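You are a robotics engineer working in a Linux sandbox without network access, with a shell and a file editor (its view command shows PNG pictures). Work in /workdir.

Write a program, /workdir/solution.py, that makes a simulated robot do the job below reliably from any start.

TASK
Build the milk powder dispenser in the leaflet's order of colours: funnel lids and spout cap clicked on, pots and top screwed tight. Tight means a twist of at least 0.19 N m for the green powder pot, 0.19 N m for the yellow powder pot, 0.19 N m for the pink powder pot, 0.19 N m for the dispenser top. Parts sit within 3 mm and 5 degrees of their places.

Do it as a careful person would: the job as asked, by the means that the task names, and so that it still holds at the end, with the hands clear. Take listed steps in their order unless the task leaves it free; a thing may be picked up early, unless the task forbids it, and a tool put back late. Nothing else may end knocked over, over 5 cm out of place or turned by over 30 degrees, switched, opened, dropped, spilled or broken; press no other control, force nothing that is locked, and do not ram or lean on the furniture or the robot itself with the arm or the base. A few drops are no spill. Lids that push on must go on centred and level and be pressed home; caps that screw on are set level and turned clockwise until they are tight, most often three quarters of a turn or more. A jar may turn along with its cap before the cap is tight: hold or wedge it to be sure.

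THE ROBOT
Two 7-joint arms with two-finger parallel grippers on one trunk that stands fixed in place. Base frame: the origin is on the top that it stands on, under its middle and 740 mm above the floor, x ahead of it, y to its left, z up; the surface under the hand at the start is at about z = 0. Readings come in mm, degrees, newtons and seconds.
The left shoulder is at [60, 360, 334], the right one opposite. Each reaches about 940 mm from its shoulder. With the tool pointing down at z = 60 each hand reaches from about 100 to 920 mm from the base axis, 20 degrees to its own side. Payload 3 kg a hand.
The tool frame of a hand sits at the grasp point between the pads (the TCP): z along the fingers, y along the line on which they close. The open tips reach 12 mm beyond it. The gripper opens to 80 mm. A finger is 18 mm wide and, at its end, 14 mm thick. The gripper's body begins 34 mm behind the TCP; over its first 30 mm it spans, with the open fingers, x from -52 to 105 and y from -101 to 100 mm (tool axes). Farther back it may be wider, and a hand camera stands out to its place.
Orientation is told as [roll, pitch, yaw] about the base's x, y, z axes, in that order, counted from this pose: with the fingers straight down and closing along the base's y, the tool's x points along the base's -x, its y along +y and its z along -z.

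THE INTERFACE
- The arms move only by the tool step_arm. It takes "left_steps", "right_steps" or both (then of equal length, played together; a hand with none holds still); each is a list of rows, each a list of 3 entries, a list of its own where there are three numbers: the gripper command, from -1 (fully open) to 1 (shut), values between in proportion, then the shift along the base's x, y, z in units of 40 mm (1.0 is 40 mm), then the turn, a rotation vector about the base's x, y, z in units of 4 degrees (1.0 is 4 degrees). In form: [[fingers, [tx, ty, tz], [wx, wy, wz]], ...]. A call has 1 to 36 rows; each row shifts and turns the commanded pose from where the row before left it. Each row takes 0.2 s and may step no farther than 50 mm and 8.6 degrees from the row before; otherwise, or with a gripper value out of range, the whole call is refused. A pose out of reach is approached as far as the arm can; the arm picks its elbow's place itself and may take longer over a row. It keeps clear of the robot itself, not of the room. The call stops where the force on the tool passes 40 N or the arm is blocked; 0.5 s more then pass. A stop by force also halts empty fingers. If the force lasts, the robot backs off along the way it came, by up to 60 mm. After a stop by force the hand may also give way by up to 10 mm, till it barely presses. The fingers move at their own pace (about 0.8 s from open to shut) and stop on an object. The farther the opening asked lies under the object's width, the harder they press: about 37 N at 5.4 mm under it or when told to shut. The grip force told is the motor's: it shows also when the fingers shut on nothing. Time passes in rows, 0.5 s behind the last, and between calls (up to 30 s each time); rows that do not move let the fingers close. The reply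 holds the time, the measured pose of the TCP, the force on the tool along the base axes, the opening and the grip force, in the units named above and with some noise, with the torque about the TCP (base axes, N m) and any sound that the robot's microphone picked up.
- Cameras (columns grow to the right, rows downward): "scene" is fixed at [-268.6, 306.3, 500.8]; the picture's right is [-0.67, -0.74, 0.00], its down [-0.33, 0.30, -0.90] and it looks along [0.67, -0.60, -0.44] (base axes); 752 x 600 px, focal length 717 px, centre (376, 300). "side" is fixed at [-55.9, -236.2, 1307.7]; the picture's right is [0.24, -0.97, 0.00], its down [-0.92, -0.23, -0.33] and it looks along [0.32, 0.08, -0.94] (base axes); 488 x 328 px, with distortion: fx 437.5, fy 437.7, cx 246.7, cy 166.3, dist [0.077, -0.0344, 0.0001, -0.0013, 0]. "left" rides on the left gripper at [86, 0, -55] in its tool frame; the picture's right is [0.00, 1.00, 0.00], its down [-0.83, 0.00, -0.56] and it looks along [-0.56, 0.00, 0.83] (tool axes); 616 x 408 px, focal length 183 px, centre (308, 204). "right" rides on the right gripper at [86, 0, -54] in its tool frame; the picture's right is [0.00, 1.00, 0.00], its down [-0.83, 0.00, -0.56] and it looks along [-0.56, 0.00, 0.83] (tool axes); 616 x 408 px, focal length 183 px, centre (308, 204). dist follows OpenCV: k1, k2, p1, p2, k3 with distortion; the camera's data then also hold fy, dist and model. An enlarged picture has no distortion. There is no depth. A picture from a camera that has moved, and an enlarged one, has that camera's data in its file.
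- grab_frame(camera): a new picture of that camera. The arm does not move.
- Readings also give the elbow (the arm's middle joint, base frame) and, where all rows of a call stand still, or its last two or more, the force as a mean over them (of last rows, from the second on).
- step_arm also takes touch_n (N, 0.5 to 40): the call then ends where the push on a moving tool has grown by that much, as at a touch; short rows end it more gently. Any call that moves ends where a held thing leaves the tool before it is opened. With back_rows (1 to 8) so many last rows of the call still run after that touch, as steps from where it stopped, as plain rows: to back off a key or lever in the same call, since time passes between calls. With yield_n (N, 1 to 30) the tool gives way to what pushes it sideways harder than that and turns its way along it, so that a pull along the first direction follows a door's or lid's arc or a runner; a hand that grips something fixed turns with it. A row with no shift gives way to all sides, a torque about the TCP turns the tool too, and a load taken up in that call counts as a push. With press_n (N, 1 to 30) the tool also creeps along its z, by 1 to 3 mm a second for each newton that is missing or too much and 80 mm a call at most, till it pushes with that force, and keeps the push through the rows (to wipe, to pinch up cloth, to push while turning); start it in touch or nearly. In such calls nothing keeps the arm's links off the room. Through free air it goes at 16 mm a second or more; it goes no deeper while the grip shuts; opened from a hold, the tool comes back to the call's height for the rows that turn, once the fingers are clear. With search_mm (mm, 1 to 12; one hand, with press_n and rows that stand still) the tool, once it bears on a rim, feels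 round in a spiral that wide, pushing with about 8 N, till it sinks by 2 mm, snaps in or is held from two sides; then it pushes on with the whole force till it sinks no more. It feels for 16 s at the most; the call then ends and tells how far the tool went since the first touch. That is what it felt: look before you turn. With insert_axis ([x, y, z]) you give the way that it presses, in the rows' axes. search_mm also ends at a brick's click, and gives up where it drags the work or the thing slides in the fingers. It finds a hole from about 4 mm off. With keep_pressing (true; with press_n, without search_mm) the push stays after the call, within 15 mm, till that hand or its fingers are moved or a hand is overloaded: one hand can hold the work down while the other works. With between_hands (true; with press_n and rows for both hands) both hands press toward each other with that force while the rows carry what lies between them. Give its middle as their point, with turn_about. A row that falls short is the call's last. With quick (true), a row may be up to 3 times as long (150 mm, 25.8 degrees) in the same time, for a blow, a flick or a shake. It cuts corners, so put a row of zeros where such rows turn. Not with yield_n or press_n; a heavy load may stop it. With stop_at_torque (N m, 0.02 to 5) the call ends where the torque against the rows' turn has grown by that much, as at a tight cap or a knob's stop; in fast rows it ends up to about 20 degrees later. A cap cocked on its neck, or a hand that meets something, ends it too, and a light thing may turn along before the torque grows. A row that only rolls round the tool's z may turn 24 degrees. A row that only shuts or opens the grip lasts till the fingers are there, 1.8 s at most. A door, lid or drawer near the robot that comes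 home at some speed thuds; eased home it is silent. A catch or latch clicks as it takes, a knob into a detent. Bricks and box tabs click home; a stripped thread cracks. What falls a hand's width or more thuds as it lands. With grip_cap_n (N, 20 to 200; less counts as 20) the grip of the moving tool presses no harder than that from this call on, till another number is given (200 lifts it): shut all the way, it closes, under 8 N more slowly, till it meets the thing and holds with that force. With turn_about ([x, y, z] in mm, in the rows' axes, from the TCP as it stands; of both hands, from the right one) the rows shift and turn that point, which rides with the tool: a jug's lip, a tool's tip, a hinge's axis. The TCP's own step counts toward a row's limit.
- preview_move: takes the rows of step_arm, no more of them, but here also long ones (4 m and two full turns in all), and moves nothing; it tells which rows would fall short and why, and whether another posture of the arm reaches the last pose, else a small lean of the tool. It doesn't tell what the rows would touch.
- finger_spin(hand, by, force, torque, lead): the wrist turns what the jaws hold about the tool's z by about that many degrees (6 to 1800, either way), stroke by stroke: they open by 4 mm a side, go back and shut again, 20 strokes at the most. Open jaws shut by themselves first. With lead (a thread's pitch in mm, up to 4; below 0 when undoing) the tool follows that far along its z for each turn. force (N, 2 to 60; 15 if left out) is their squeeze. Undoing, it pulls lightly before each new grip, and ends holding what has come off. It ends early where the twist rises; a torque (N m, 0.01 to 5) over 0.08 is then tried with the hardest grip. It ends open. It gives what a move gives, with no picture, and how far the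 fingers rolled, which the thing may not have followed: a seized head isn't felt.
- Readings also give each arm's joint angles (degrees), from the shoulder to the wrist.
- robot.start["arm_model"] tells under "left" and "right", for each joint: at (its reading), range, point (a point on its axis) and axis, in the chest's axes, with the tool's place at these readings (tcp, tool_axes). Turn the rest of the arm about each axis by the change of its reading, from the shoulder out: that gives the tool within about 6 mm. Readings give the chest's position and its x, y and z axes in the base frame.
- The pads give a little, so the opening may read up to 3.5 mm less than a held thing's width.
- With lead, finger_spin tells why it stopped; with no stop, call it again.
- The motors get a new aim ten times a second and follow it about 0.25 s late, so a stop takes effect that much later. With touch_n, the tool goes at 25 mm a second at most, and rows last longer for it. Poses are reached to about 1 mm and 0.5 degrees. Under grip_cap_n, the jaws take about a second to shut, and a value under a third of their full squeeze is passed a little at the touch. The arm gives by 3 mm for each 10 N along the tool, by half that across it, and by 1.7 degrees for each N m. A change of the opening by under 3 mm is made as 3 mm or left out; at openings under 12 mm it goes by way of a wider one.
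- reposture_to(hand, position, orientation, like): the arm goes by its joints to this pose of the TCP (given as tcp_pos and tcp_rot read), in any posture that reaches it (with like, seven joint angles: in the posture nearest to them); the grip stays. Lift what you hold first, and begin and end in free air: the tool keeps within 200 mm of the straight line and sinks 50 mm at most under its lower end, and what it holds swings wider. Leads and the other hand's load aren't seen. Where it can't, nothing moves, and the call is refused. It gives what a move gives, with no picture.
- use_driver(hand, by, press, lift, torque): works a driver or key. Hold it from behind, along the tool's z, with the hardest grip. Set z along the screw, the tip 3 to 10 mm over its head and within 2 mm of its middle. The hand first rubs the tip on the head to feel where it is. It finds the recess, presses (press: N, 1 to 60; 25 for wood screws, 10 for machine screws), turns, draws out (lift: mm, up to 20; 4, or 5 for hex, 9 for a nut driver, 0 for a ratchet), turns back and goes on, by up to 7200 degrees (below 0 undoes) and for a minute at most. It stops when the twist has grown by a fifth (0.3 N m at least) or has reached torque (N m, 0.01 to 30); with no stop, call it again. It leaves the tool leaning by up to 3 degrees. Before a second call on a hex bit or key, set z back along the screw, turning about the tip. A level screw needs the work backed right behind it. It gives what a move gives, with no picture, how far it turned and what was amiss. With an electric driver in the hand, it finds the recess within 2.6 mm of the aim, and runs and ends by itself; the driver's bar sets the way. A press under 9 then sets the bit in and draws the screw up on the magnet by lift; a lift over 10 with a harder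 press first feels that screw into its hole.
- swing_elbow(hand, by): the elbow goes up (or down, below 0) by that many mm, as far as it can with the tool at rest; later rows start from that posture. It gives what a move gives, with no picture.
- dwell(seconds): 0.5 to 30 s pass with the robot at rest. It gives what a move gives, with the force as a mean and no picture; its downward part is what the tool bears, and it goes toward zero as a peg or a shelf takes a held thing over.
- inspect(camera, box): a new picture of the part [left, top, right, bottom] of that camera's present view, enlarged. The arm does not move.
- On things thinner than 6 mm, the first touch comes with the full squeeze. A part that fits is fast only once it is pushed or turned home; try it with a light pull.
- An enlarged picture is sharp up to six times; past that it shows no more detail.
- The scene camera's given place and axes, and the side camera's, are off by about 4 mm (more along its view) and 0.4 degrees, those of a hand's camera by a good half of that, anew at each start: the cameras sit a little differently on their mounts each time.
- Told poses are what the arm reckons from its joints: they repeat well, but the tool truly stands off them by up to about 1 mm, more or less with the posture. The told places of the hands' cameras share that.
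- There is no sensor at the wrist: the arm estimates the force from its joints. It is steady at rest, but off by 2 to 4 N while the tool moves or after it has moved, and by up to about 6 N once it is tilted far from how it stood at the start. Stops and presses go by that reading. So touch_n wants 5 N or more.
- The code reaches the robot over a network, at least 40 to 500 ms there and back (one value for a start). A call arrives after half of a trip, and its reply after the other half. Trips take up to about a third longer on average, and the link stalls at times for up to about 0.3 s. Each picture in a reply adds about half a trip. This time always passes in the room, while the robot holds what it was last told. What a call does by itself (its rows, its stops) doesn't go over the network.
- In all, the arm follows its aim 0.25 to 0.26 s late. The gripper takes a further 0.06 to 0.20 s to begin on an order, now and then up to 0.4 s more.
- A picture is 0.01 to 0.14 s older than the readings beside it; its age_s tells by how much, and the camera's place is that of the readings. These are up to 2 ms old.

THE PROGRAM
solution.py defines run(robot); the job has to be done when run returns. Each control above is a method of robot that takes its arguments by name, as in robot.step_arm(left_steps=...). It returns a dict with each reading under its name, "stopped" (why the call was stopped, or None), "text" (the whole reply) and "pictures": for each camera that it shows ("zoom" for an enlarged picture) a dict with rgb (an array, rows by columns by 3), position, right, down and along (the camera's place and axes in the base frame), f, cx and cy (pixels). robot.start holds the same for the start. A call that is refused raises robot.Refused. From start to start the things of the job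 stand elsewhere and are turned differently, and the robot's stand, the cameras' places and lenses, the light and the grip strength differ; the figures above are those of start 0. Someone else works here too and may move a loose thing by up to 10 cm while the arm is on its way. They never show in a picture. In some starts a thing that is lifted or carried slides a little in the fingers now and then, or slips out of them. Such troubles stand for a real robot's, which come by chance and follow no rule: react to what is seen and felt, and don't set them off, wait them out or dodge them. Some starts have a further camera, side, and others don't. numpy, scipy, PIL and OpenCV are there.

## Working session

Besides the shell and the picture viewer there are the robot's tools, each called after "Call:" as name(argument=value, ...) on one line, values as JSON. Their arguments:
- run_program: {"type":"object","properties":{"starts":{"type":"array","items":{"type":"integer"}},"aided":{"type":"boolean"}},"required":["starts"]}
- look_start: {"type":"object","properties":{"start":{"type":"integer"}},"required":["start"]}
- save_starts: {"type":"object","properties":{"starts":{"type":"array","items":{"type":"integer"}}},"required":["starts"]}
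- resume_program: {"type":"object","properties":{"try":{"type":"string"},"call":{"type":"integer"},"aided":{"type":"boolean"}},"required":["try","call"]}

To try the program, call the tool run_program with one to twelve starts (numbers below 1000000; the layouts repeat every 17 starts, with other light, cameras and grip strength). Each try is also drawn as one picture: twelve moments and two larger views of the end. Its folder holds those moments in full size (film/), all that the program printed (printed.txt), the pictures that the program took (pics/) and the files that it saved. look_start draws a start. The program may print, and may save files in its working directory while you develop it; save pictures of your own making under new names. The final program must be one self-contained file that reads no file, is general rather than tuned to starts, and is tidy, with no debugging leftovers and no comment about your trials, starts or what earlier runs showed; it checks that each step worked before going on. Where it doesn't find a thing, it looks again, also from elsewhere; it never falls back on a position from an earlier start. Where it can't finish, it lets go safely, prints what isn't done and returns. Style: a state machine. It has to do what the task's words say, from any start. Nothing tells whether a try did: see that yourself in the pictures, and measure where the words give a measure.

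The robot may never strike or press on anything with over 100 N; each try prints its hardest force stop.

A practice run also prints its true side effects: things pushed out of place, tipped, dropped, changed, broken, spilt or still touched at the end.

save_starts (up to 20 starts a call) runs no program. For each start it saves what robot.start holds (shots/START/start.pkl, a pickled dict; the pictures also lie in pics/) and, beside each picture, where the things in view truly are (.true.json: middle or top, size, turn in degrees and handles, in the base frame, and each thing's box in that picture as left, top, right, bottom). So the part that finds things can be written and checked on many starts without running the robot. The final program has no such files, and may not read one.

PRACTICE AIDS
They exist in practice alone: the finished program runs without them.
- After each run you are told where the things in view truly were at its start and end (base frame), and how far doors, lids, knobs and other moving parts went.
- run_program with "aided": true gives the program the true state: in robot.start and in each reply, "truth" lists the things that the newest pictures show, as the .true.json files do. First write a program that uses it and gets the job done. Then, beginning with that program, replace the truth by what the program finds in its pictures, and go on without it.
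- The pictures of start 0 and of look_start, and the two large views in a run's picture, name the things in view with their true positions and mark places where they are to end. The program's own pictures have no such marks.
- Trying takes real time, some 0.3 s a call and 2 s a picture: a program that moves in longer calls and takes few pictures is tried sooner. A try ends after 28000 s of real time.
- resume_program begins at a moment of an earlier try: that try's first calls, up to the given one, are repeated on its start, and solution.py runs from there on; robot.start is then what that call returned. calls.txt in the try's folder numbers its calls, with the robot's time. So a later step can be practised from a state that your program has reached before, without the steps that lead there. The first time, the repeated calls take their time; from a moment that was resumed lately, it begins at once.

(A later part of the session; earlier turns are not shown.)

```bash
cd /workdir && ls -la . src tmp runs && wc -l src/*.py tmp/*.py && cat src/00_head.py src/10_arm.py src/15_parts.py
```

```text
.:
total 80
drwxr-xr-x  8 agent agent  4096 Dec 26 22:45 .
drwxr-xr-x 22 root  root   4096 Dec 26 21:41 ..
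drwxr-xr-x  2 agent agent  4096 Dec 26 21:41 pics
drwxr-xr-x 12 agent agent  4096 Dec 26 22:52 runs
drwxr-xr-x 19 agent agent  4096 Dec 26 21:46 shots
-rw-r--r--  1 agent agent 46496 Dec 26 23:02 solution.py
drwxr-xr-x  2 agent agent  4096 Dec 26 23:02 src
drwxr-xr-x  3 agent agent  4096 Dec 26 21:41 start0
drwxr-xr-x  2 agent agent  4096 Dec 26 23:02 tmp

runs:
total 48
drwxr-xr-x 12 agent agent 4096 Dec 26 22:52 .
drwxr-xr-x  8 agent agent 4096 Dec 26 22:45 ..
drwxr-xr-x  4 agent agent 4096 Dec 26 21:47 002_start8
drwxr-xr-x  4 agent agent 4096 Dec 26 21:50 003_start13
drwxr-xr-x  4 agent agent 4096 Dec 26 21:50 003_start15
drwxr-xr-x  4 agent agent 4096 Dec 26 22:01 004_start13
drwxr-xr-x  4 agent agent 4096 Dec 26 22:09 005_start0
drwxr-xr-x  4 agent agent 4096 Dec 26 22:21 006_start0
drwxr-xr-x  4 agent agent 4096 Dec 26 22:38 007_start0
drwxr-xr-x  4 agent agent 4096 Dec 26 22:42 008_start13
drwxr-xr-x  4 agent agent 4096 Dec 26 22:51 009_start0
drwxr-xr-x  4 agent agent 4096 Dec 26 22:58 010_start0

src:
total 60
drwxr-xr-x 2 agent agent 4096 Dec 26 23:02 .
drwxr-xr-x 8 agent agent 4096 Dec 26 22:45 ..
-rw-r--r-- 1 agent agent 2288 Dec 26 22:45 00_head.py
-rw-r--r-- 1 agent agent 8050 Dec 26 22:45 10_arm.py
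-rw-r--r-- 1 agent agent 2870 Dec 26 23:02 15_parts.py
-rw-r--r-- 1 agent agent 6290 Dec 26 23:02 20_room.py
-rw-r--r-- 1 agent agent 4033 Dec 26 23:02 30_rig.py
-rw-r--r-- 1 agent agent 9085 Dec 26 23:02 40_plan.py
-rw-r--r-- 1 agent agent 9629 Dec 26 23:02 60_job.py

tmp:
total 15924
drwxr-xr-x 2 agent agent    4096 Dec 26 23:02 .
drwxr-xr-x 8 agent agent    4096 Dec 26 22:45 ..
-rw-r--r-- 1 agent agent     152 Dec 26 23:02 build_truth.sh
-rw-r--r-- 1 agent agent    2502 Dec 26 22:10 devlib.py
-rw-r--r-- 1 agent agent    1238 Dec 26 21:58 e1.py
-rw-r--r-- 1 agent agent    1718 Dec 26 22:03 e2.py
-rw-r--r-- 1 agent agent     793 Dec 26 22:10 e3.py
-rw-r--r-- 1 agent agent    1179 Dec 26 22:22 e4.py
-rw-r--r-- 1 agent agent    1505 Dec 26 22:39 e5.py
-rw-r--r-- 1 agent agent    2710 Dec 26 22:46 e6.py
-rw-r--r-- 1 agent agent     845 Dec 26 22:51 e7.py
-rw-r--r-- 1 agent agent    4251 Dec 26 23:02 eyes_truth.py
-rw-r--r-- 1 agent agent    3052 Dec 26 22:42 kin.py
-rw-r--r-- 1 agent agent 1602262 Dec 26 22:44 m.png
-rw-r--r-- 1 agent agent    4336 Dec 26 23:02 mock.py
-rw-r--r-- 1 agent agent    5694 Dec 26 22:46 model.py
-rw-r--r-- 1 agent agent     715 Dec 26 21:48 mont.py
-rw-r--r-- 1 agent agent     896 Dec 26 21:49 prof.py
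-rw-r--r-- 1 agent agent    1189 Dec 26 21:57 prof2.py
-rw-r--r-- 1 agent agent    1283 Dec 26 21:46 sheet.py
-rw-r--r-- 1 agent agent 3339511 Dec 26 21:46 sheet_left.png
-rw-r--r-- 1 agent agent 3056162 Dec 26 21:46 sheet_right.png
-rw-r--r-- 1 agent agent 4247082 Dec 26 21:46 sheet_scene.png
-rw-r--r-- 1 agent agent 3934466 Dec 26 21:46 sheet_side.png
-rw-r--r-- 1 agent agent    1788 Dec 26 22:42 t_caps.py
-rw-r--r-- 1 agent agent    2189 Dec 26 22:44 t_geo.py
-rw-r--r-- 1 agent agent    1048 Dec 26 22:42 t_hand.py
-rw-r--r-- 1 agent agent     796 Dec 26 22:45 t_k2.py
-rw-r--r-- 1 agent agent     453 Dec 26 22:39 t_kin.py
-rw-r--r-- 1 agent agent     472 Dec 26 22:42 t_trk.py
   86 src/00_head.py
  141 src/10_arm.py
   82 src/15_parts.py
  136 src/20_room.py
   91 src/30_rig.py
  169 src/40_plan.py
  234 src/60_job.py
   50 tmp/devlib.py
   28 tmp/e1.py
   40 tmp/e2.py
   12 tmp/e3.py
   27 tmp/e4.py
   28 tmp/e5.py
   44 tmp/e6.py
   13 tmp/e7.py
   67 tmp/eyes_truth.py
   61 tmp/kin.py
   66 tmp/mock.py
    1 tmp/model.py
   14 tmp/mont.py
   19 tmp/prof.py
   20 tmp/prof2.py
   20 tmp/sheet.py
   28 tmp/t_caps.py
   32 tmp/t_geo.py
   19 tmp/t_hand.py
   12 tmp/t_k2.py
    8 tmp/t_kin.py
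    8 tmp/t_trk.py
 1556 total
"""Builds the milk powder dispenser with two arms. Units: mm, degrees, N, N m."""
from dataclasses import dataclass, field

import cv2
import numpy as np
from scipy.optimize import least_squares
from scipy.spatial.transform import Rotation

UP = np.array([0.0, 0.0, 1.0])


class Trouble(Exception):
    """A step did not work; the job looks at the table again and retries."""


# ------------------------------------------------------------------ geometry

def _turn(angle, i, j):
    a = np.radians(np.asarray(angle, float))
    m = np.zeros(a.shape + (3, 3))
    m[..., 3 - i - j, 3 - i - j] = 1
    m[..., i, i] = m[..., j, j] = np.cos(a)
    m[..., j, i] = np.sin(a)
    m[..., i, j] = -np.sin(a)
    return m


def rot_x(angle):
    return _turn(angle, 1, 2)


def rot_y(angle):
    return _turn(angle, 2, 0)


def rot_z(angle):
    return _turn(angle, 0, 1)


def rot_vec(vector):
    return Rotation.from_rotvec(np.array(vector, float), degrees=True).as_matrix()


def vec_of(matrix):
    return Rotation.from_matrix(np.array(matrix)).as_rotvec(degrees=True)


def wrap(angle):
    return (np.asarray(angle) + 180.0) % 360.0 - 180.0


def norm(vector):
    return np.linalg.norm(vector, axis=-1)


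def unit(vector):
    return vector / np.maximum(norm(vector), 1e-9)[..., None]


def at(xy, z):
    return np.array([xy[0], xy[1], z], float)


TOOL_DOWN = np.diag([-1.0, 1.0, -1.0])


def tool_axes(yaw, lean=0.0):
    """Fingers down; a positive lean lowers the camera's side, 90 is level with the camera below."""
    return rot_z(yaw) @ TOOL_DOWN @ rot_y(-np.asarray(lean, float))


def balls(*capsules):
    """Rows of x, y, z, radius that fill capsules given as (end, end, radius)."""
    rows = []
    for a, b, radius in capsules:
        count = int(np.ceil(norm(np.subtract(b, a)) / (0.9 * radius))) + 1
        rows += [[*point, radius] for point in np.linspace(a, b, count)]
    return np.array(rows, float).reshape(-1, 4)


def gap_between(a, b):
    """Least gap between each set of balls in a and the balls in b."""
    ca, cb = a[..., :3], b[..., :3]
    square = (ca * ca).sum(-1)[..., :, None] + (cb * cb).sum(-1)[..., None, :] - 2 * ca @ np.swapaxes(cb, -1, -2)
    return (np.sqrt(np.maximum(square, 0)) - a[..., :, None, 3] - b[..., None, :, 3]).min((-1, -2))


# ---------------------------------------------------------------------- arms

LINK_TABLE = ((0, 0, 0), (0, 0, -90), (0, 316, 90), (82.5, 0, 90), (-82.5, 384, -90), (0, 0, 90), (88, 0, 90))
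TOOL_LENGTH = 207.0
JOINT_SIGN = np.array([1, 1, 1, -1, 1, -1, 1])
JOINT_ZERO = np.array([0, 0, 0, 0, 0, 180.0, 180.0])
JOINT_LEVER = np.radians([600, 700, 450, 550, 280, 260, 115])

FOOT = ((0, balls(((0, 0, -310), (0, 0, -230), 76), ((0, 0, -200), (0, 0, -100), 61),
                  ((-95, 35, -300), (-95, -35, -300), 62), ((-60, 0, -270), (-60, 0, -270), 72))),
        (1, balls(((0, -70, 0), (0, 0, 0), 60), ((0, -50, -40), (0, 0, -120), 58))))
UPPER_ARM = ((2, balls(((0, 0, 70), (0, 0, 70), 60), ((0, -50, 45), (0, -120, 0), 58), ((0, -160, 0), (0, -200, 0), 58))),
             (3, balls(((0, 0, -75), (82, 55, 0), 57), ((82, 0, 0), (82, 0, 0), 57))))
FOREARM = ((4, balls(((0, 0, 55), (-82, 75, 0), 57))),
           (5, balls(((0, 0, -260), (0, 0, -215), 56), ((0, 35, -185), (0, 72, -135), 42), ((0, 82, -105), (0, 88, -45), 38))))
WRIST = ((5, balls(((0, 45, 0), (0, 85, 0), 50))),
         (6, balls(((0, 0, -3), (44, 0, 0), 50), ((88, 40, 0), (88, -80, 0), 46))))
PALM = balls(((13, -91, -44), (13, 91, -44), 10), ((-13, -91, -44), (-13, 91, -44), 10),
             ((0, -74, -72), (0, 74, -72), 31),
             ((14, 87, -62), (16, 85, -92), 16), ((-14, 87, -62), (-16, 85, -92), 16),
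             ((14, -87, -62), (16, -85, -92), 16), ((-14, -87, -62), (-16, -85, -92), 16),
             ((-40, 7, -53), (-40, 7, -72), 14), ((-40, -7, -53), (-40, -7, -72), 14),
             ((92, 0, -62), (92, 0, -62), 21), ((40, 0, -92), (70, 0, -77), 12),
             ((18, -65, -126), (-18, -65, -126), 25), ((0, 60, -112), (0, 88, -108), 19))
FINGER = np.array([[0, 7, 4, 9.5], [0, 9, -8, 10.5], [0, 16, -24, 13]], float)
MAST = balls(((0, 0, 0), (0, 0, 30), 57), ((-10, 0, 110), (-175, 0, 880), 26), ((-190, 0, 930), (-170, 0, 1000), 110),
             ((-100, 0, 102), (-20, 0, 102), 36), ((0, 14, 100), (62, 14, 100), 17), ((0, -14, 100), (62, -14, 100), 17))


def placed(local, pos, axes):
    """Balls given in a frame, in the base frame."""
    centres = pos[..., None, :] + local[:, :3] @ np.swapaxes(axes, -1, -2)
    return np.concatenate([centres, np.broadcast_to(local[:, 3:], centres.shape[:-1] + (1,))], -1)


class Arm:
    """Kinematics, shape and last readings of one arm. The left one mirrors the right one."""

    def __init__(self, name, start):
        model = start["arm_model"][name]
        self.name = name
        self.mirror = np.array([1.0, -1.0 if name == "left" else 1.0, 1.0])
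        self.shoulder = np.array(model["point"][0]) + np.array(start["chest position"])
        self.low, self.high = np.array(model["range"]).T
        self.opening = 80.0
        self.load = np.zeros((0, 4))
        self.read(start)

    def read(self, reply):
        get = lambda key: np.array(reply[f"{self.name}_{key}"], float)
        self.pos, self.joints = get("tcp_pos"), get("joint angles")
        self.axes = Rotation.from_euler("xyz", get("tcp_rot"), degrees=True).as_matrix() @ TOOL_DOWN
        self.force, self.moment, self.width = get("wrist_force"), get("moment"), float(get("grip_width"))

    def frames(self, joints):
        q = np.asarray(joints, float) * JOINT_SIGN + JOINT_ZERO
        axes = np.broadcast_to(np.diag(self.mirror), q.shape[:-1] + (3, 3))
        pos = np.broadcast_to(self.shoulder, q.shape[:-1] + (3,))
        chain = [(pos, axes)]
        for i, (a, d, twist) in enumerate(LINK_TABLE):
            pos = pos + a * axes[..., 0]
            axes = axes @ rot_x(twist) @ rot_z(q[..., i])
            pos = pos + d * axes[..., 2]
            chain.append((pos, axes))
        return chain + [(pos + TOOL_LENGTH * axes[..., 2], axes * self.mirror)]

    def tool(self, joints):
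        return self.frames(joints)[-1]

    def slack(self, joints):
        """Degrees left to the nearest joint end."""
        return np.minimum(joints - self.low, self.high - joints).min(-1)

    def postures(self, pos, axes, step=6.0, slack=3.0):
        """Joint angles that reach one tool pose, sampled along the last joint."""
        last = np.arange(self.low[6] + slack + 1, self.high[6] - slack, step)
        axes = self.mirror[:, None] * axes * self.mirror
        wrist_axes = axes @ rot_z(-last - 180) @ rot_x(-90)
        back = TOOL_LENGTH * axes[:, 2] + 88 * wrist_axes[..., 0] - (pos - self.shoulder) * self.mirror
        upper, fore = complex(-82.5, -316), complex(-82.5, 384)
        found = []
        with np.errstate(invalid="ignore"):
            bend = np.arccos((abs(upper) ** 2 + abs(fore) ** 2 - (back * back).sum(-1)) / (2 * abs(upper) * abs(fore)))
            heading = np.angle(fore) - bend
            reach = abs(upper) * np.exp(1j * heading) - fore
            q4 = wrap(np.degrees(np.angle(upper) - heading))
            local = np.einsum("nji,nj->ni", wrist_axes, back)
            roll = np.degrees(np.arcsin(local[:, 2] / reach.real))
            for q5 in (roll, wrap(180 - roll)):
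                q6 = np.degrees(np.arctan2(reach.imag, reach.real * np.cos(np.radians(q5)))
                                - np.arctan2(local[:, 1], local[:, 0]))
                lower = rot_x(90) @ rot_z(q4) @ rot_x(-90) @ rot_z(q5) @ rot_x(90) @ rot_z(q6)
                m = wrist_axes @ np.swapaxes(lower, -1, -2)
                q1 = np.degrees(np.arctan2(m[:, 1, 2], m[:, 0, 2]))
                q2 = np.degrees(np.arccos(np.clip(m[:, 2, 2], -1, 1)))
                q3 = np.degrees(np.arctan2(m[:, 2, 1], -m[:, 2, 0]))
                j6 = wrap(107 - q6) + 73
                found.append(np.stack([q1, q2, q3, -q4, q5, j6, last], -1))
                found.append(np.stack([wrap(q1 + 180), -q2, wrap(q3 + 180), -q4, q5, j6, last], -1))
            found = np.concatenate(found)
            return found[self.slack(found) >= slack]

    def follow(self, joints, shift=(0, 0, 0), turn=(0, 0, 0)):
        """Postures along a straight move, with the least joint motion as the robot picks them."""
        joints = np.array(joints, float)
        pos0, axes0 = self.tool(joints)
        count = int(np.ceil(max(np.max(norm(shift)) / 12, norm(turn) / 8, 1)))
        path = [joints]
        for part in np.arange(1, count + 1) / count:
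            for _ in range(2):
                chain = self.frames(joints)
                pos, axes = chain[-1]
                spin = np.stack([a[..., 2] for _, a in chain[1:8]], -2) * JOINT_SIGN[:, None] * self.mirror[1]
                lever = pos[..., None, :] - np.stack([p for p, _ in chain[1:8]], -2)
                jacobian = np.concatenate([np.cross(spin, lever), 200 * spin], -1)
                twist = np.radians(vec_of(rot_vec(part * np.array(turn)) @ axes0 @ np.swapaxes(axes, -1, -2)))
                error = np.concatenate([pos0 + part * np.array(shift) - pos, 200 * twist], -1)
                square = np.swapaxes(jacobian, -1, -2) @ jacobian + 4 * np.eye(6)
                joints = joints + np.degrees(jacobian @ np.linalg.solve(square, error[..., None]))[..., 0]
            path.append(joints)
        return np.stack(path, -2)

    def hand_balls(self, pos, axes, opening=None):
        """Palm first, then the fingers, then what they hold."""
        half = (self.width if opening is None else opening) / 2
        finger = FINGER + [0, half, 0, 0]
        local = np.vstack([PALM * [*self.mirror, 1], finger, finger * [1, -1, 1, 1], self.load])
        return placed(local, pos, axes)

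    def link_balls(self, joints):
        """Balls of the foot, the upper arm, the forearm and the wrist, and the tool's pose."""
        chain = self.frames(joints)
        groups = [np.concatenate([placed(local, *chain[i]) for i, local in group], -2)
                  for group in (FOOT, UPPER_ARM, FOREARM, WRIST)]
        return groups, chain[-1]

    def all_balls(self, joints=None):
        groups, tool = self.link_balls(self.joints if joints is None else joints)
        return np.concatenate(groups + [self.hand_balls(*tool)], -2)


# --------------------------------------------------------------------- parts

@dataclass(frozen=True)
class Kind:
    """A round part. Heights count from its foot; lands and seats from the foot of the part it goes on."""
    name: str
    radius: float
    height: float
    grip_height: float
    grip_width: float
    opening: float
    lands: float
    seats: float
    screws: bool


POT = Kind("powder pot", 29.0, 52.0, 36.0, 58.0, 80.0, 13.4, 8.0, True)
LID = Kind("funnel lid", 29.0, 24.0, 20.5, 50.0, 76.0, 47.0, 46.0, False)
CAP = Kind("spout cap", 13.5, 12.0, 14.5, 27.0, 50.0, 19.0, 17.5, False)
TOP = Kind("dispenser top", 29.0, 28.0, 20.0, 58.0, 80.0, 13.4, 8.0, True)
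COLOURS = ("blue", "green", "yellow", "pink")


@dataclass(eq=False)
class Part:
    kind: Kind
    colour: str
    xy: np.ndarray = None
    foot: float = 0.0

    @property
    def name(self):
        return self.kind.name if self.colour == "white" else f"{self.colour} {self.kind.name}"

    @property
    def top(self):
        return self.foot + self.kind.height

    def posts(self):
        """Upright cylinders that enclose the part: x, y, radius, top."""
        if self.kind is LID:
            return [[*self.xy, 29.0, self.foot + 9], [*self.xy, 25.0, self.foot + 16], [*self.xy, 11.0, self.top]]
        return [[*self.xy, self.kind.radius, self.top]]


def load_balls(radius, foot, top):
    """Balls in the tool frame for a held cylinder whose foot and top lie that far beyond the grasp point."""
    size = min(12.0, radius * 0.6)
    ring = rot_z(np.arange(0, 360, 45))[:, :2, 0] * (radius - size + 1)
    levels = np.linspace(foot - size + 1, min(top + size, foot - size + 1), int((foot - top) / 30) + 1)
    return np.array([[x, y, z, size] for z in levels for x, y in ring])


class Table:
    """What is known of the things on the table."""

    def __init__(self):
        self.parts = [Part(kind, colour) for colour in COLOURS for kind in (POT, LID)]
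        self.parts += [Part(CAP, "white"), Part(TOP, "white")]
        self.stack = []
        self.held = None
        self.leaflet = None

    def part(self, kind, colour):
        return next(p for p in self.parts if p.kind is kind and p.colour == colour)

    def loose(self):
        return [p for p in self.parts if p not in self.stack and p is not self.held]

    def move_stack(self, xy):
        for part in self.stack:
            part.xy = np.array(xy[:2], float)

    def seat_of(self, part):
        """The part of the stack that this one goes on."""
        return next(p for p in reversed(self.stack) if p.kind is (POT if part.kind is LID else LID) and p is not part)

    def posts(self, without=()):
        shown = [p for p in self.parts if p.xy is not None and p is not self.held and p not in without]
        return np.array([post for p in shown for post in p.posts()], float).reshape(-1, 4)
```

```bash
cd /workdir && cat src/20_room.py src/30_rig.py src/40_plan.py
```

```text
# ---------------------------------------------------------------------- room

LEAFLET_HALF_WIDTH = 210.0
LEAFLET_FOOT, LEAFLET_TOP = np.array([-90.0, 4.0]), np.array([60.0, 263.0])
LEAFLET_BACK, WALL = 98.0, 150.0


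@dataclass
class Leaflet:
    """The leaning card; its axes run to its right, toward the wall behind it, and up."""
    middle: np.ndarray
    yaw: float

    def local(self, points):
        return (points - at(self.middle, 0)) @ rot_z(self.yaw)

    def face(self, across, down):
        """Points of the printed face, by fractions of its width and height from the top left."""
        across, down = np.broadcast_arrays(np.asarray(across, float), np.asarray(down, float))
        side = LEAFLET_TOP + down[..., None] * (LEAFLET_FOOT - LEAFLET_TOP)
        local = np.concatenate([((2 * across - 1) * LEAFLET_HALF_WIDTH)[..., None], side], -1)
        return local @ rot_z(self.yaw).T + at(self.middle, 0)

    def distance(self, points):
        """Distance to the card or the wall."""
        u, n, z = np.moveaxis(self.local(points), -1, 0)
        run, rise = unit(LEAFLET_TOP - LEAFLET_FOOT)
        front = (LEAFLET_FOOT[0] - n) * rise + (z - LEAFLET_FOOT[1]) * run
        section = np.maximum(np.maximum(front, z - LEAFLET_TOP[1] - 3), n - LEAFLET_BACK)
        beside = np.abs(u) - LEAFLET_HALF_WIDTH
        card = np.hypot(np.maximum(section, 0), np.maximum(beside, 0)) + np.minimum(np.maximum(section, beside), 0)
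        return np.minimum(card, WALL - n)


@dataclass
class Scene:
    """What one arm has to keep clear of. Gaps are counted beyond a safety margin."""
    arm: Arm
    posts: np.ndarray
    leaflet: Leaflet
    other: np.ndarray
    opening: float = None
    at_table: bool = False

    def _posts_gap(self, body):
        """Posts are upright cylinders: rows of x, y, radius, top."""
        if not len(self.posts):
            return np.full(body.shape[:-2], 1e3)
        x, y, radius, top = self.posts.T
        beside = np.hypot(body[..., 0:1] - x, body[..., 1:2] - y) - radius
        above = body[..., 2:3] - top
        outside = np.hypot(np.maximum(beside, 0), np.maximum(above, 0)) + np.minimum(np.maximum(beside, above), 0)
        return (outside - body[..., 3:]).min((-1, -2))

    def _leaflet_gap(self, body):
        if self.leaflet is None:
            return np.full(body.shape[:-2], 1e3)
        return (self.leaflet.distance(body[..., :3]) - body[..., 3]).min(-1)

    def hand_gap(self, pos, axes):
        body = self.arm.hand_balls(pos, axes, self.opening)
        raised = body[..., :len(PALM), :] if self.at_table else body
        return np.min([self._posts_gap(body) - 4, self._leaflet_gap(body) - 10,
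                       (raised[..., 2] - raised[..., 3]).min(-1) - 6,
                       gap_between(body, MAST) - 8, gap_between(body, self.other) - 8], 0)

    def gap(self, joints):
        joints = np.asarray(joints, float)
        if joints.ndim > 2 or len(joints) > 200:
            flat = joints.reshape(-1, 7)
            return np.concatenate([self.gap(flat[i:i + 200]) for i in range(0, len(flat), 200)]).reshape(joints.shape[:-1])
        (foot, upper, fore, wrist), tool = self.arm.link_balls(joints)
        hand = self.arm.hand_balls(*tool, self.opening)
        links = np.concatenate([upper, fore, wrist], -2)
        trunk = np.concatenate([foot, upper], -2)
        return np.min([self.hand_gap(*tool), self._posts_gap(links) - 12, self._leaflet_gap(links) - 18,
                       (links[..., 2] - links[..., 3]).min(-1) - 15,
                       gap_between(links, MAST) - 12, gap_between(links, self.other) - 20,
                       gap_between(np.concatenate([wrist, hand], -2), trunk) - 8,
                       gap_between(hand, fore) - 5], 0)

    def path_gap(self, paths):
        """Least gap along predicted straight moves; negative where a joint would run out."""
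        return np.minimum(self.gap(paths).min(-1), 10 * (self.arm.slack(paths).min(-1) - 2))

    def _line_is_free(self, a, b, least):
        count = int(np.abs(b - a) @ JOINT_LEVER / 20) + 2
        line = np.linspace(a, b, count)
        return all(self.gap(some).min() >= least for some in (line[count // 8::count // 4 + 1], line))

    def route(self, start, goal):
        """Postures joined by free straight lines in joint space, by two trees grown toward each other."""
        ends = self.gap(np.array([start, goal])).min()
        random = np.random.default_rng(0)
        for wish, rounds in ((14.0, 120), (0.0, 500)):
            least = min(wish, ends - 2)
            if self._line_is_free(start, goal, least):
                return [goal]
            trees = [[(start, None)], [(goal, None)]]
            for round_ in range(rounds):
                grown, met = trees[round_ % 2], trees[1 - round_ % 2]
                spread = random.uniform(0.3, 1.0) * np.array([60, 45, 50, 45, 50, 45, 70])
                aim = start + random.uniform() * (goal - start) + spread * random.normal(size=7)
                aim = np.clip(aim, self.arm.low + 4, self.arm.high - 4)
                near = self._nearest(grown, aim)
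                span = np.abs(aim - near[0]) @ JOINT_LEVER
                aim = near[0] + (aim - near[0]) * min(1.0, random.uniform(150, 600) / span)
                if not self._line_is_free(near[0], aim, least):
                    continue
                grown.append((aim, near))
                far = self._nearest(met, aim)
                if self._line_is_free(aim, far[0], least):
                    path = self._branch(grown[-1])[::-1] + self._branch(far)
                    return self._shortened(path[::-1] if round_ % 2 else path, least)[1:]
        return None

    @staticmethod
    def _nearest(tree, aim):
        return tree[int(np.argmin(np.abs(np.array([node[0] for node in tree]) - aim) @ JOINT_LEVER))]

    @staticmethod
    def _branch(node):
        chain = []
        while node:
            chain.append(node[0])
            node = node[1]
        return chain

    def _shortened(self, path, least):
        short, i = [path[0]], 0
        while i < len(path) - 1:
            i = next(j for j in range(len(path) - 1, i, -1) if j == i + 1 or self._line_is_free(path[i], path[j], least))
            short.append(path[i])
        return short


# -------------------------------------------------------------------- moving

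class Rig:
    """The robot's controls, with the readings of both arms kept up to date."""

    def __init__(self, robot):
        self.robot = robot
        self.arms = [Arm(name, robot.start) for name in ("right", "left")]
        self.sounds = []

    def other(self, arm):
        return self.arms[arm is self.arms[0]]

    def call(self, control, **arguments):
        try:
            reply = getattr(self.robot, control)(**arguments)
        except self.robot.Refused as refusal:
            raise Trouble(f"{control} was refused: {refusal}") from refusal
        if "left_tcp_pos" in reply:
            for arm in self.arms:
                arm.read(reply)
        self.sounds += [line for line in reply["text"].split("\n") if line.startswith("heard")]
        return reply

    def heard(self, *words):
        return any(word in sound for sound in self.sounds for word in words)

    def step(self, arm, shift=(0, 0, 0), turn=(0, 0, 0), pace=20.0, spin=8.0, rows=1, may_stop=False, **options):
        """Shifts and turns the tool evenly. Tells whether the move was stopped early."""
        count = int(np.ceil(max(norm(shift) / pace, norm(turn) / spin, rows)))
        row = [float(1 - arm.opening / 40), (np.array(shift) / count / 40).tolist(), (np.array(turn) / count / 4).tolist()]
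        for done in range(0, count, 36):
            reply = self.call("step_arm", **{f"{arm.name}_steps": [row] * min(36, count - done)}, **options)
            if reply["stopped"] and not may_stop:
                raise Trouble(f"the {arm.name} hand was stopped: {reply['stopped']}")
            if "out of reach" in reply["text"]:
                raise Trouble(f"the {arm.name} hand fell short")
            if reply["stopped"]:
                return True
        return False

    def move(self, arm, pos, axes=None, **options):
        """Straight move to a pose."""
        turn = np.zeros(3) if axes is None else vec_of(axes @ arm.axes.T)
        return self.step(arm, pos - arm.pos, turn, **options)

    def settle(self, arm, pos, axes, within=0.5):
        """Straight move, repeated until the measured pose agrees."""
        for _ in range(3):
            if norm(pos - arm.pos) <= within and norm(vec_of(axes @ arm.axes.T)) <= within:
                break
            self.move(arm, pos, axes, pace=12.0)

    def grip(self, arm, opening, **options):
        arm.opening = opening
        self.step(arm, **options)

    def travel(self, scene, goal):
        """Moves by the joints along a free route."""
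        arm = scene.arm
        route = scene.route(arm.joints, goal)
        if route is None:
            raise Trouble(f"no free way for the {arm.name} arm")
        for start, end in zip([arm.joints] + route, route):
            self._reposture(arm, start, end)

    def _reposture(self, arm, start, end, depth=0):
        """One line in joint space, cut into pieces along which the tool goes nearly straight."""
        span = np.abs(end - start)
        if span.max() < 0.3:
            return
        track = arm.tool(np.linspace(start, end, 9))[0]
        straight = norm(track - np.linspace(track[0], track[-1], 9)).max() < 40 and span[:6].max() < 70
        if straight or depth >= 4:
            pos, axes = arm.tool(end)
            angles = Rotation.from_matrix(axes @ TOOL_DOWN).as_euler("xyz", degrees=True)
            try:
                reply = self.call("reposture_to", hand=arm.name, position=pos.tolist(),
                                  orientation=angles.tolist(), like=end.tolist())
            except Trouble:
                if depth >= 2:
                    raise
            else:
                if reply["stopped"] or norm(arm.pos - pos) > 8:
                    raise Trouble(f"the {arm.name} arm did not arrive: {reply['stopped']}")
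                return
        middle = (start + end) / 2
        self._reposture(arm, start, middle, depth + 1)
        self._reposture(arm, middle, end, depth + 1)


# ------------------------------------------------------------------ planning

HOVER = 60.0
PEEK = np.array([-52.0, 0.0, 38.0])
STROKE = 185.0
TWIST_ROOM = 40.0
STANDOFF = 65.0
HOLD_BELOW = 11.0
YAWS = np.arange(-180.0, 180.0, 15.0)


@dataclass
class Choice:
    """A way to do something with one arm; its path begins where the arm has to travel to."""
    score: float
    arm: Arm
    axes: np.ndarray
    path: np.ndarray


def peek_shift(axes):
    """From where a held part lands to where the hand's camera sees the stack past it."""
    return PEEK[0] * unit(axes[:, 0] * [1, 1, 0]) + PEEK[2] * UP


class Planner:
    """Picks arms, postures and places that keep clear of everything known."""

    def __init__(self, rig, table):
        self.rig, self.table = rig, table

    def scene(self, arm, without=(), other=None, **options):
        """By default the other arm counts as it stands."""
        other = self.rig.other(arm).all_balls() if other is None else other
        return Scene(arm, self.table.posts(without), self.table.leaflet, other, **options)

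    def scene_alone(self, arm, without=(), **options):
        """The other arm is taken to make way, so only its foot and shoulder count."""
        other = self.rig.other(arm)
        foot = np.vstack([placed(FOOT[0][1], *other.frames(other.joints)[0]), [*other.shoulder, 95.0]])
        return self.scene(arm, without, foot, **options)

    @staticmethod
    def _comfort(arm, paths):
        """Prefers room at the joints' ends, the elbow up, and little motion from where the arm stands."""
        first = paths[:, 0]
        elbow = arm.frames(first)[4][0][:, 2]
        return (0.4 * np.minimum(arm.slack(paths).min(-1), 15) - 0.03 * np.maximum(560 - elbow, 0)
                - 0.03 * np.abs(first[:, 2]) - 0.003 * (np.abs(first - arm.joints) @ JOINT_LEVER))

    def _ways(self, scene, poses, approach, step=8.0, keep=240):
        """Free ways into the given tool poses, best first. approach(joints, axes) gives the paths to check."""
        arm = scene.arm
        poses = [(pos, axes) for pos, axes in poses if scene.hand_gap(pos, axes) > 0]
        found = [(axes, joints) for pos, axes in poses for joints in arm.postures(pos, axes, step)]
        if not found:
            return []
        axes, joints = (np.array(column) for column in zip(*found))
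        gap = scene.gap(joints)
        rank = np.where(gap > 0, np.minimum(gap, 18) + self._comfort(arm, joints[:, None]), -np.inf)
        best = [i for i in np.argsort(-rank)[:keep] if gap[i] > 0]
        if not best:
            return []
        paths = approach(joints[best], axes[best])
        gap = scene.path_gap(paths)
        score = np.minimum(gap, 18) + self._comfort(arm, paths)
        return [Choice(score[k], arm, axes[best[k]], paths[k]) for k in np.argsort(-score) if gap[k] > 0]

    def grasps(self, arm, part, xy=None, lean=0.0, without=(), rise=HOVER):
        """Ways to take a part from above, or to set it down at xy."""
        scene = self.scene_alone(arm, [part, *without], opening=part.kind.opening, at_table=True)
        pos = at(part.xy if xy is None else xy, part.foot + part.kind.grip_height)
        return self._ways(scene, [(pos, tool_axes(yaw, lean)) for yaw in YAWS],
                          lambda joints, _: arm.follow(joints, rise * UP)[:, ::-1])

    def fittings(self, arm, part, xy, foot):
        """Ways to bring a part onto the stack and, if it screws, through one stroke."""
        def approach(joints, axes):
            above = arm.follow(joints, PEEK[2] * UP)
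            aside = arm.follow(above[:, -1], np.array([peek_shift(a) for a in axes]) * [1, 1, 0])
            turned = arm.follow(joints, turn=-STROKE * UP)[:, ::3] if part.kind.screws else joints[:, None]
            return np.concatenate([aside[:, ::-2], above[:, ::-2], turned], 1)

        scene = self.scene_alone(arm, [part, *self.table.stack], opening=part.kind.opening, at_table=True)
        pos = at(xy, foot + part.kind.grip_height)
        return self._ways(scene, [(pos, tool_axes(yaw)) for yaw in YAWS[::2]], approach, step=10.0, keep=120)

    def hold(self, turner, part):
        """The least lift of the stack at which the other hand can take the lid under a part from the side.

        Gives the turner's roll before it grips, the lift, and the holder's way in."""
        holder = self.rig.other(turner)
        level = part.foot - HOLD_BELOW
        own = self.scene_alone(turner, self.table.stack, opening=part.kind.opening)
        for lift in np.arange(max(0.0, 122 - level), max(231 - level, 45), 22.0):
            found = []
            for roll in (45.0, 90.0, 135.0, 180.0):
                rolled = turner.follow(turner.joints, turn=roll * UP)
                lifted = turner.follow(rolled[-1], lift * UP)
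                twisted = turner.follow(lifted[-1], turn=-TWIST_ROOM * UP)
                if own.path_gap(np.concatenate([rolled, lifted, twisted])) <= 0:
                    continue
                other = np.concatenate([turner.all_balls(joints) for joints in (twisted[0], twisted[-1])])
                scene = self.scene(holder, self.table.stack, other, opening=80.0)
                pos = at(part.xy, level + lift)
                ways = self._ways(scene, [(pos, tool_axes(yaw, 90.0)) for yaw in YAWS],
                                  lambda joints, axes: holder.follow(joints, -STANDOFF * axes[:, :, 2])[:, ::-2], keep=40)
                found += [(roll, lift, way) for way in ways[:3]]
            if found:
                yield from sorted(found, key=lambda option: -option[2].score)

    def way_out(self, arm, needed):
        """A posture in which this arm is out of the space that the other one needs; None if it is already."""
        if gap_between(arm.all_balls(), needed) > 70:
            return None
        options = []
        for bearing in np.arange(-80.0, 71.0, 15.0):
            heading = bearing * arm.mirror[1]
            for reach, height in ((330, 560), (430, 480), (560, 420)):
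                pos = at(arm.shoulder[:2] + reach * rot_z(heading)[:2, 0], height)
                joints = arm.postures(pos, tool_axes(heading), step=3.0, slack=8.0)
                options += list(joints[np.argsort(np.abs(joints[:, 2]) + np.abs(joints[:, 4]))[:1]])
        options = np.array(options)
        gap = self.scene(arm).gap(options)
        away = np.array([gap_between(arm.all_balls(joints), needed) for joints in options])
        score = np.minimum(away, 170) + 2 * np.minimum(gap, 25) - 0.02 * (np.abs(options - arm.joints) @ JOINT_LEVER)
        return options[np.argmax(np.where(gap > 0, score, -np.inf))]

    def free_spots(self, part, room):
        """Places between the robot and the things that were found, so on the table, with room around them."""
        known = [p.xy for p in self.table.parts if p.xy is not None] + [arm.shoulder[:2] for arm in self.rig.arms]
        known += list(self.table.leaflet.face([0, 1], 1)[:, :2])
        hull = cv2.convexHull(np.array(known, np.float32))
        grid = np.stack(np.meshgrid(np.arange(120.0, 700, 20), np.arange(-500.0, 400, 20)), -1).reshape(-1, 2)
        grid = grid[[cv2.pointPolygonTest(hull, tuple(xy), True) > 10 for xy in grid]]
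        if part.xy is not None:
            grid = np.vstack([part.xy, grid])
        posts = self.table.posts([part])
        free = (norm(grid[:, None] - posts[:, :2]) - posts[:, 2]).min(-1) - part.kind.radius
        points = np.c_[grid, np.full(len(grid), 100.0)]
        walls = np.minimum(self.table.leaflet.distance(points), norm(grid) - 80)
        return grid[(free >= room) & (walls >= 135)]

    def site(self, steps):
        """Where the stack shall stand: in easy reach of both arms, and in the way of no part that is fetched later."""
        base, *later = steps
        spots = self.free_spots(base, 14.0)
        reach = np.array([norm(spots - arm.shoulder[:2]) for arm in self.rig.arms])
        margin = np.minimum(reach.min(0) - 300, 760 - reach.max(0))
        spots, margin = spots[margin > 0], margin[margin > 0]
        if not len(spots):
            raise Trouble("there is no free place to build on")
        worst, total = np.full(len(spots), 30.0), np.zeros(len(spots))
        for i, part in enumerate(later):
            height = 52.0 + 27 * i + 18 * (i > 0)
            best = np.full(len(spots), -30.0)
            for arm in self.rig.arms:
                ways = self.grasps(arm, part, without=steps[:i + 1])
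                for way in ways[::len(ways) // 40 + 1]:
                    body = arm.all_balls(way.path[-1])
                    body = body[body[:, 2] - body[:, 3] < height + 10]
                    gap = (norm(spots[:, None] - body[:, :2]) - body[:, 3]).min(-1) - base.kind.radius - 8
                    best = np.maximum(best, np.minimum(gap, 30) - max(0.0, 10 - way.score))
            if best.max() > -30:
                worst, total = np.minimum(worst, best), total + best
        stays = norm(spots - base.xy) < 1
        return spots[np.argmax(worst + 0.1 * total + 0.2 * np.minimum(margin, 80) + 6 * stays)]
```

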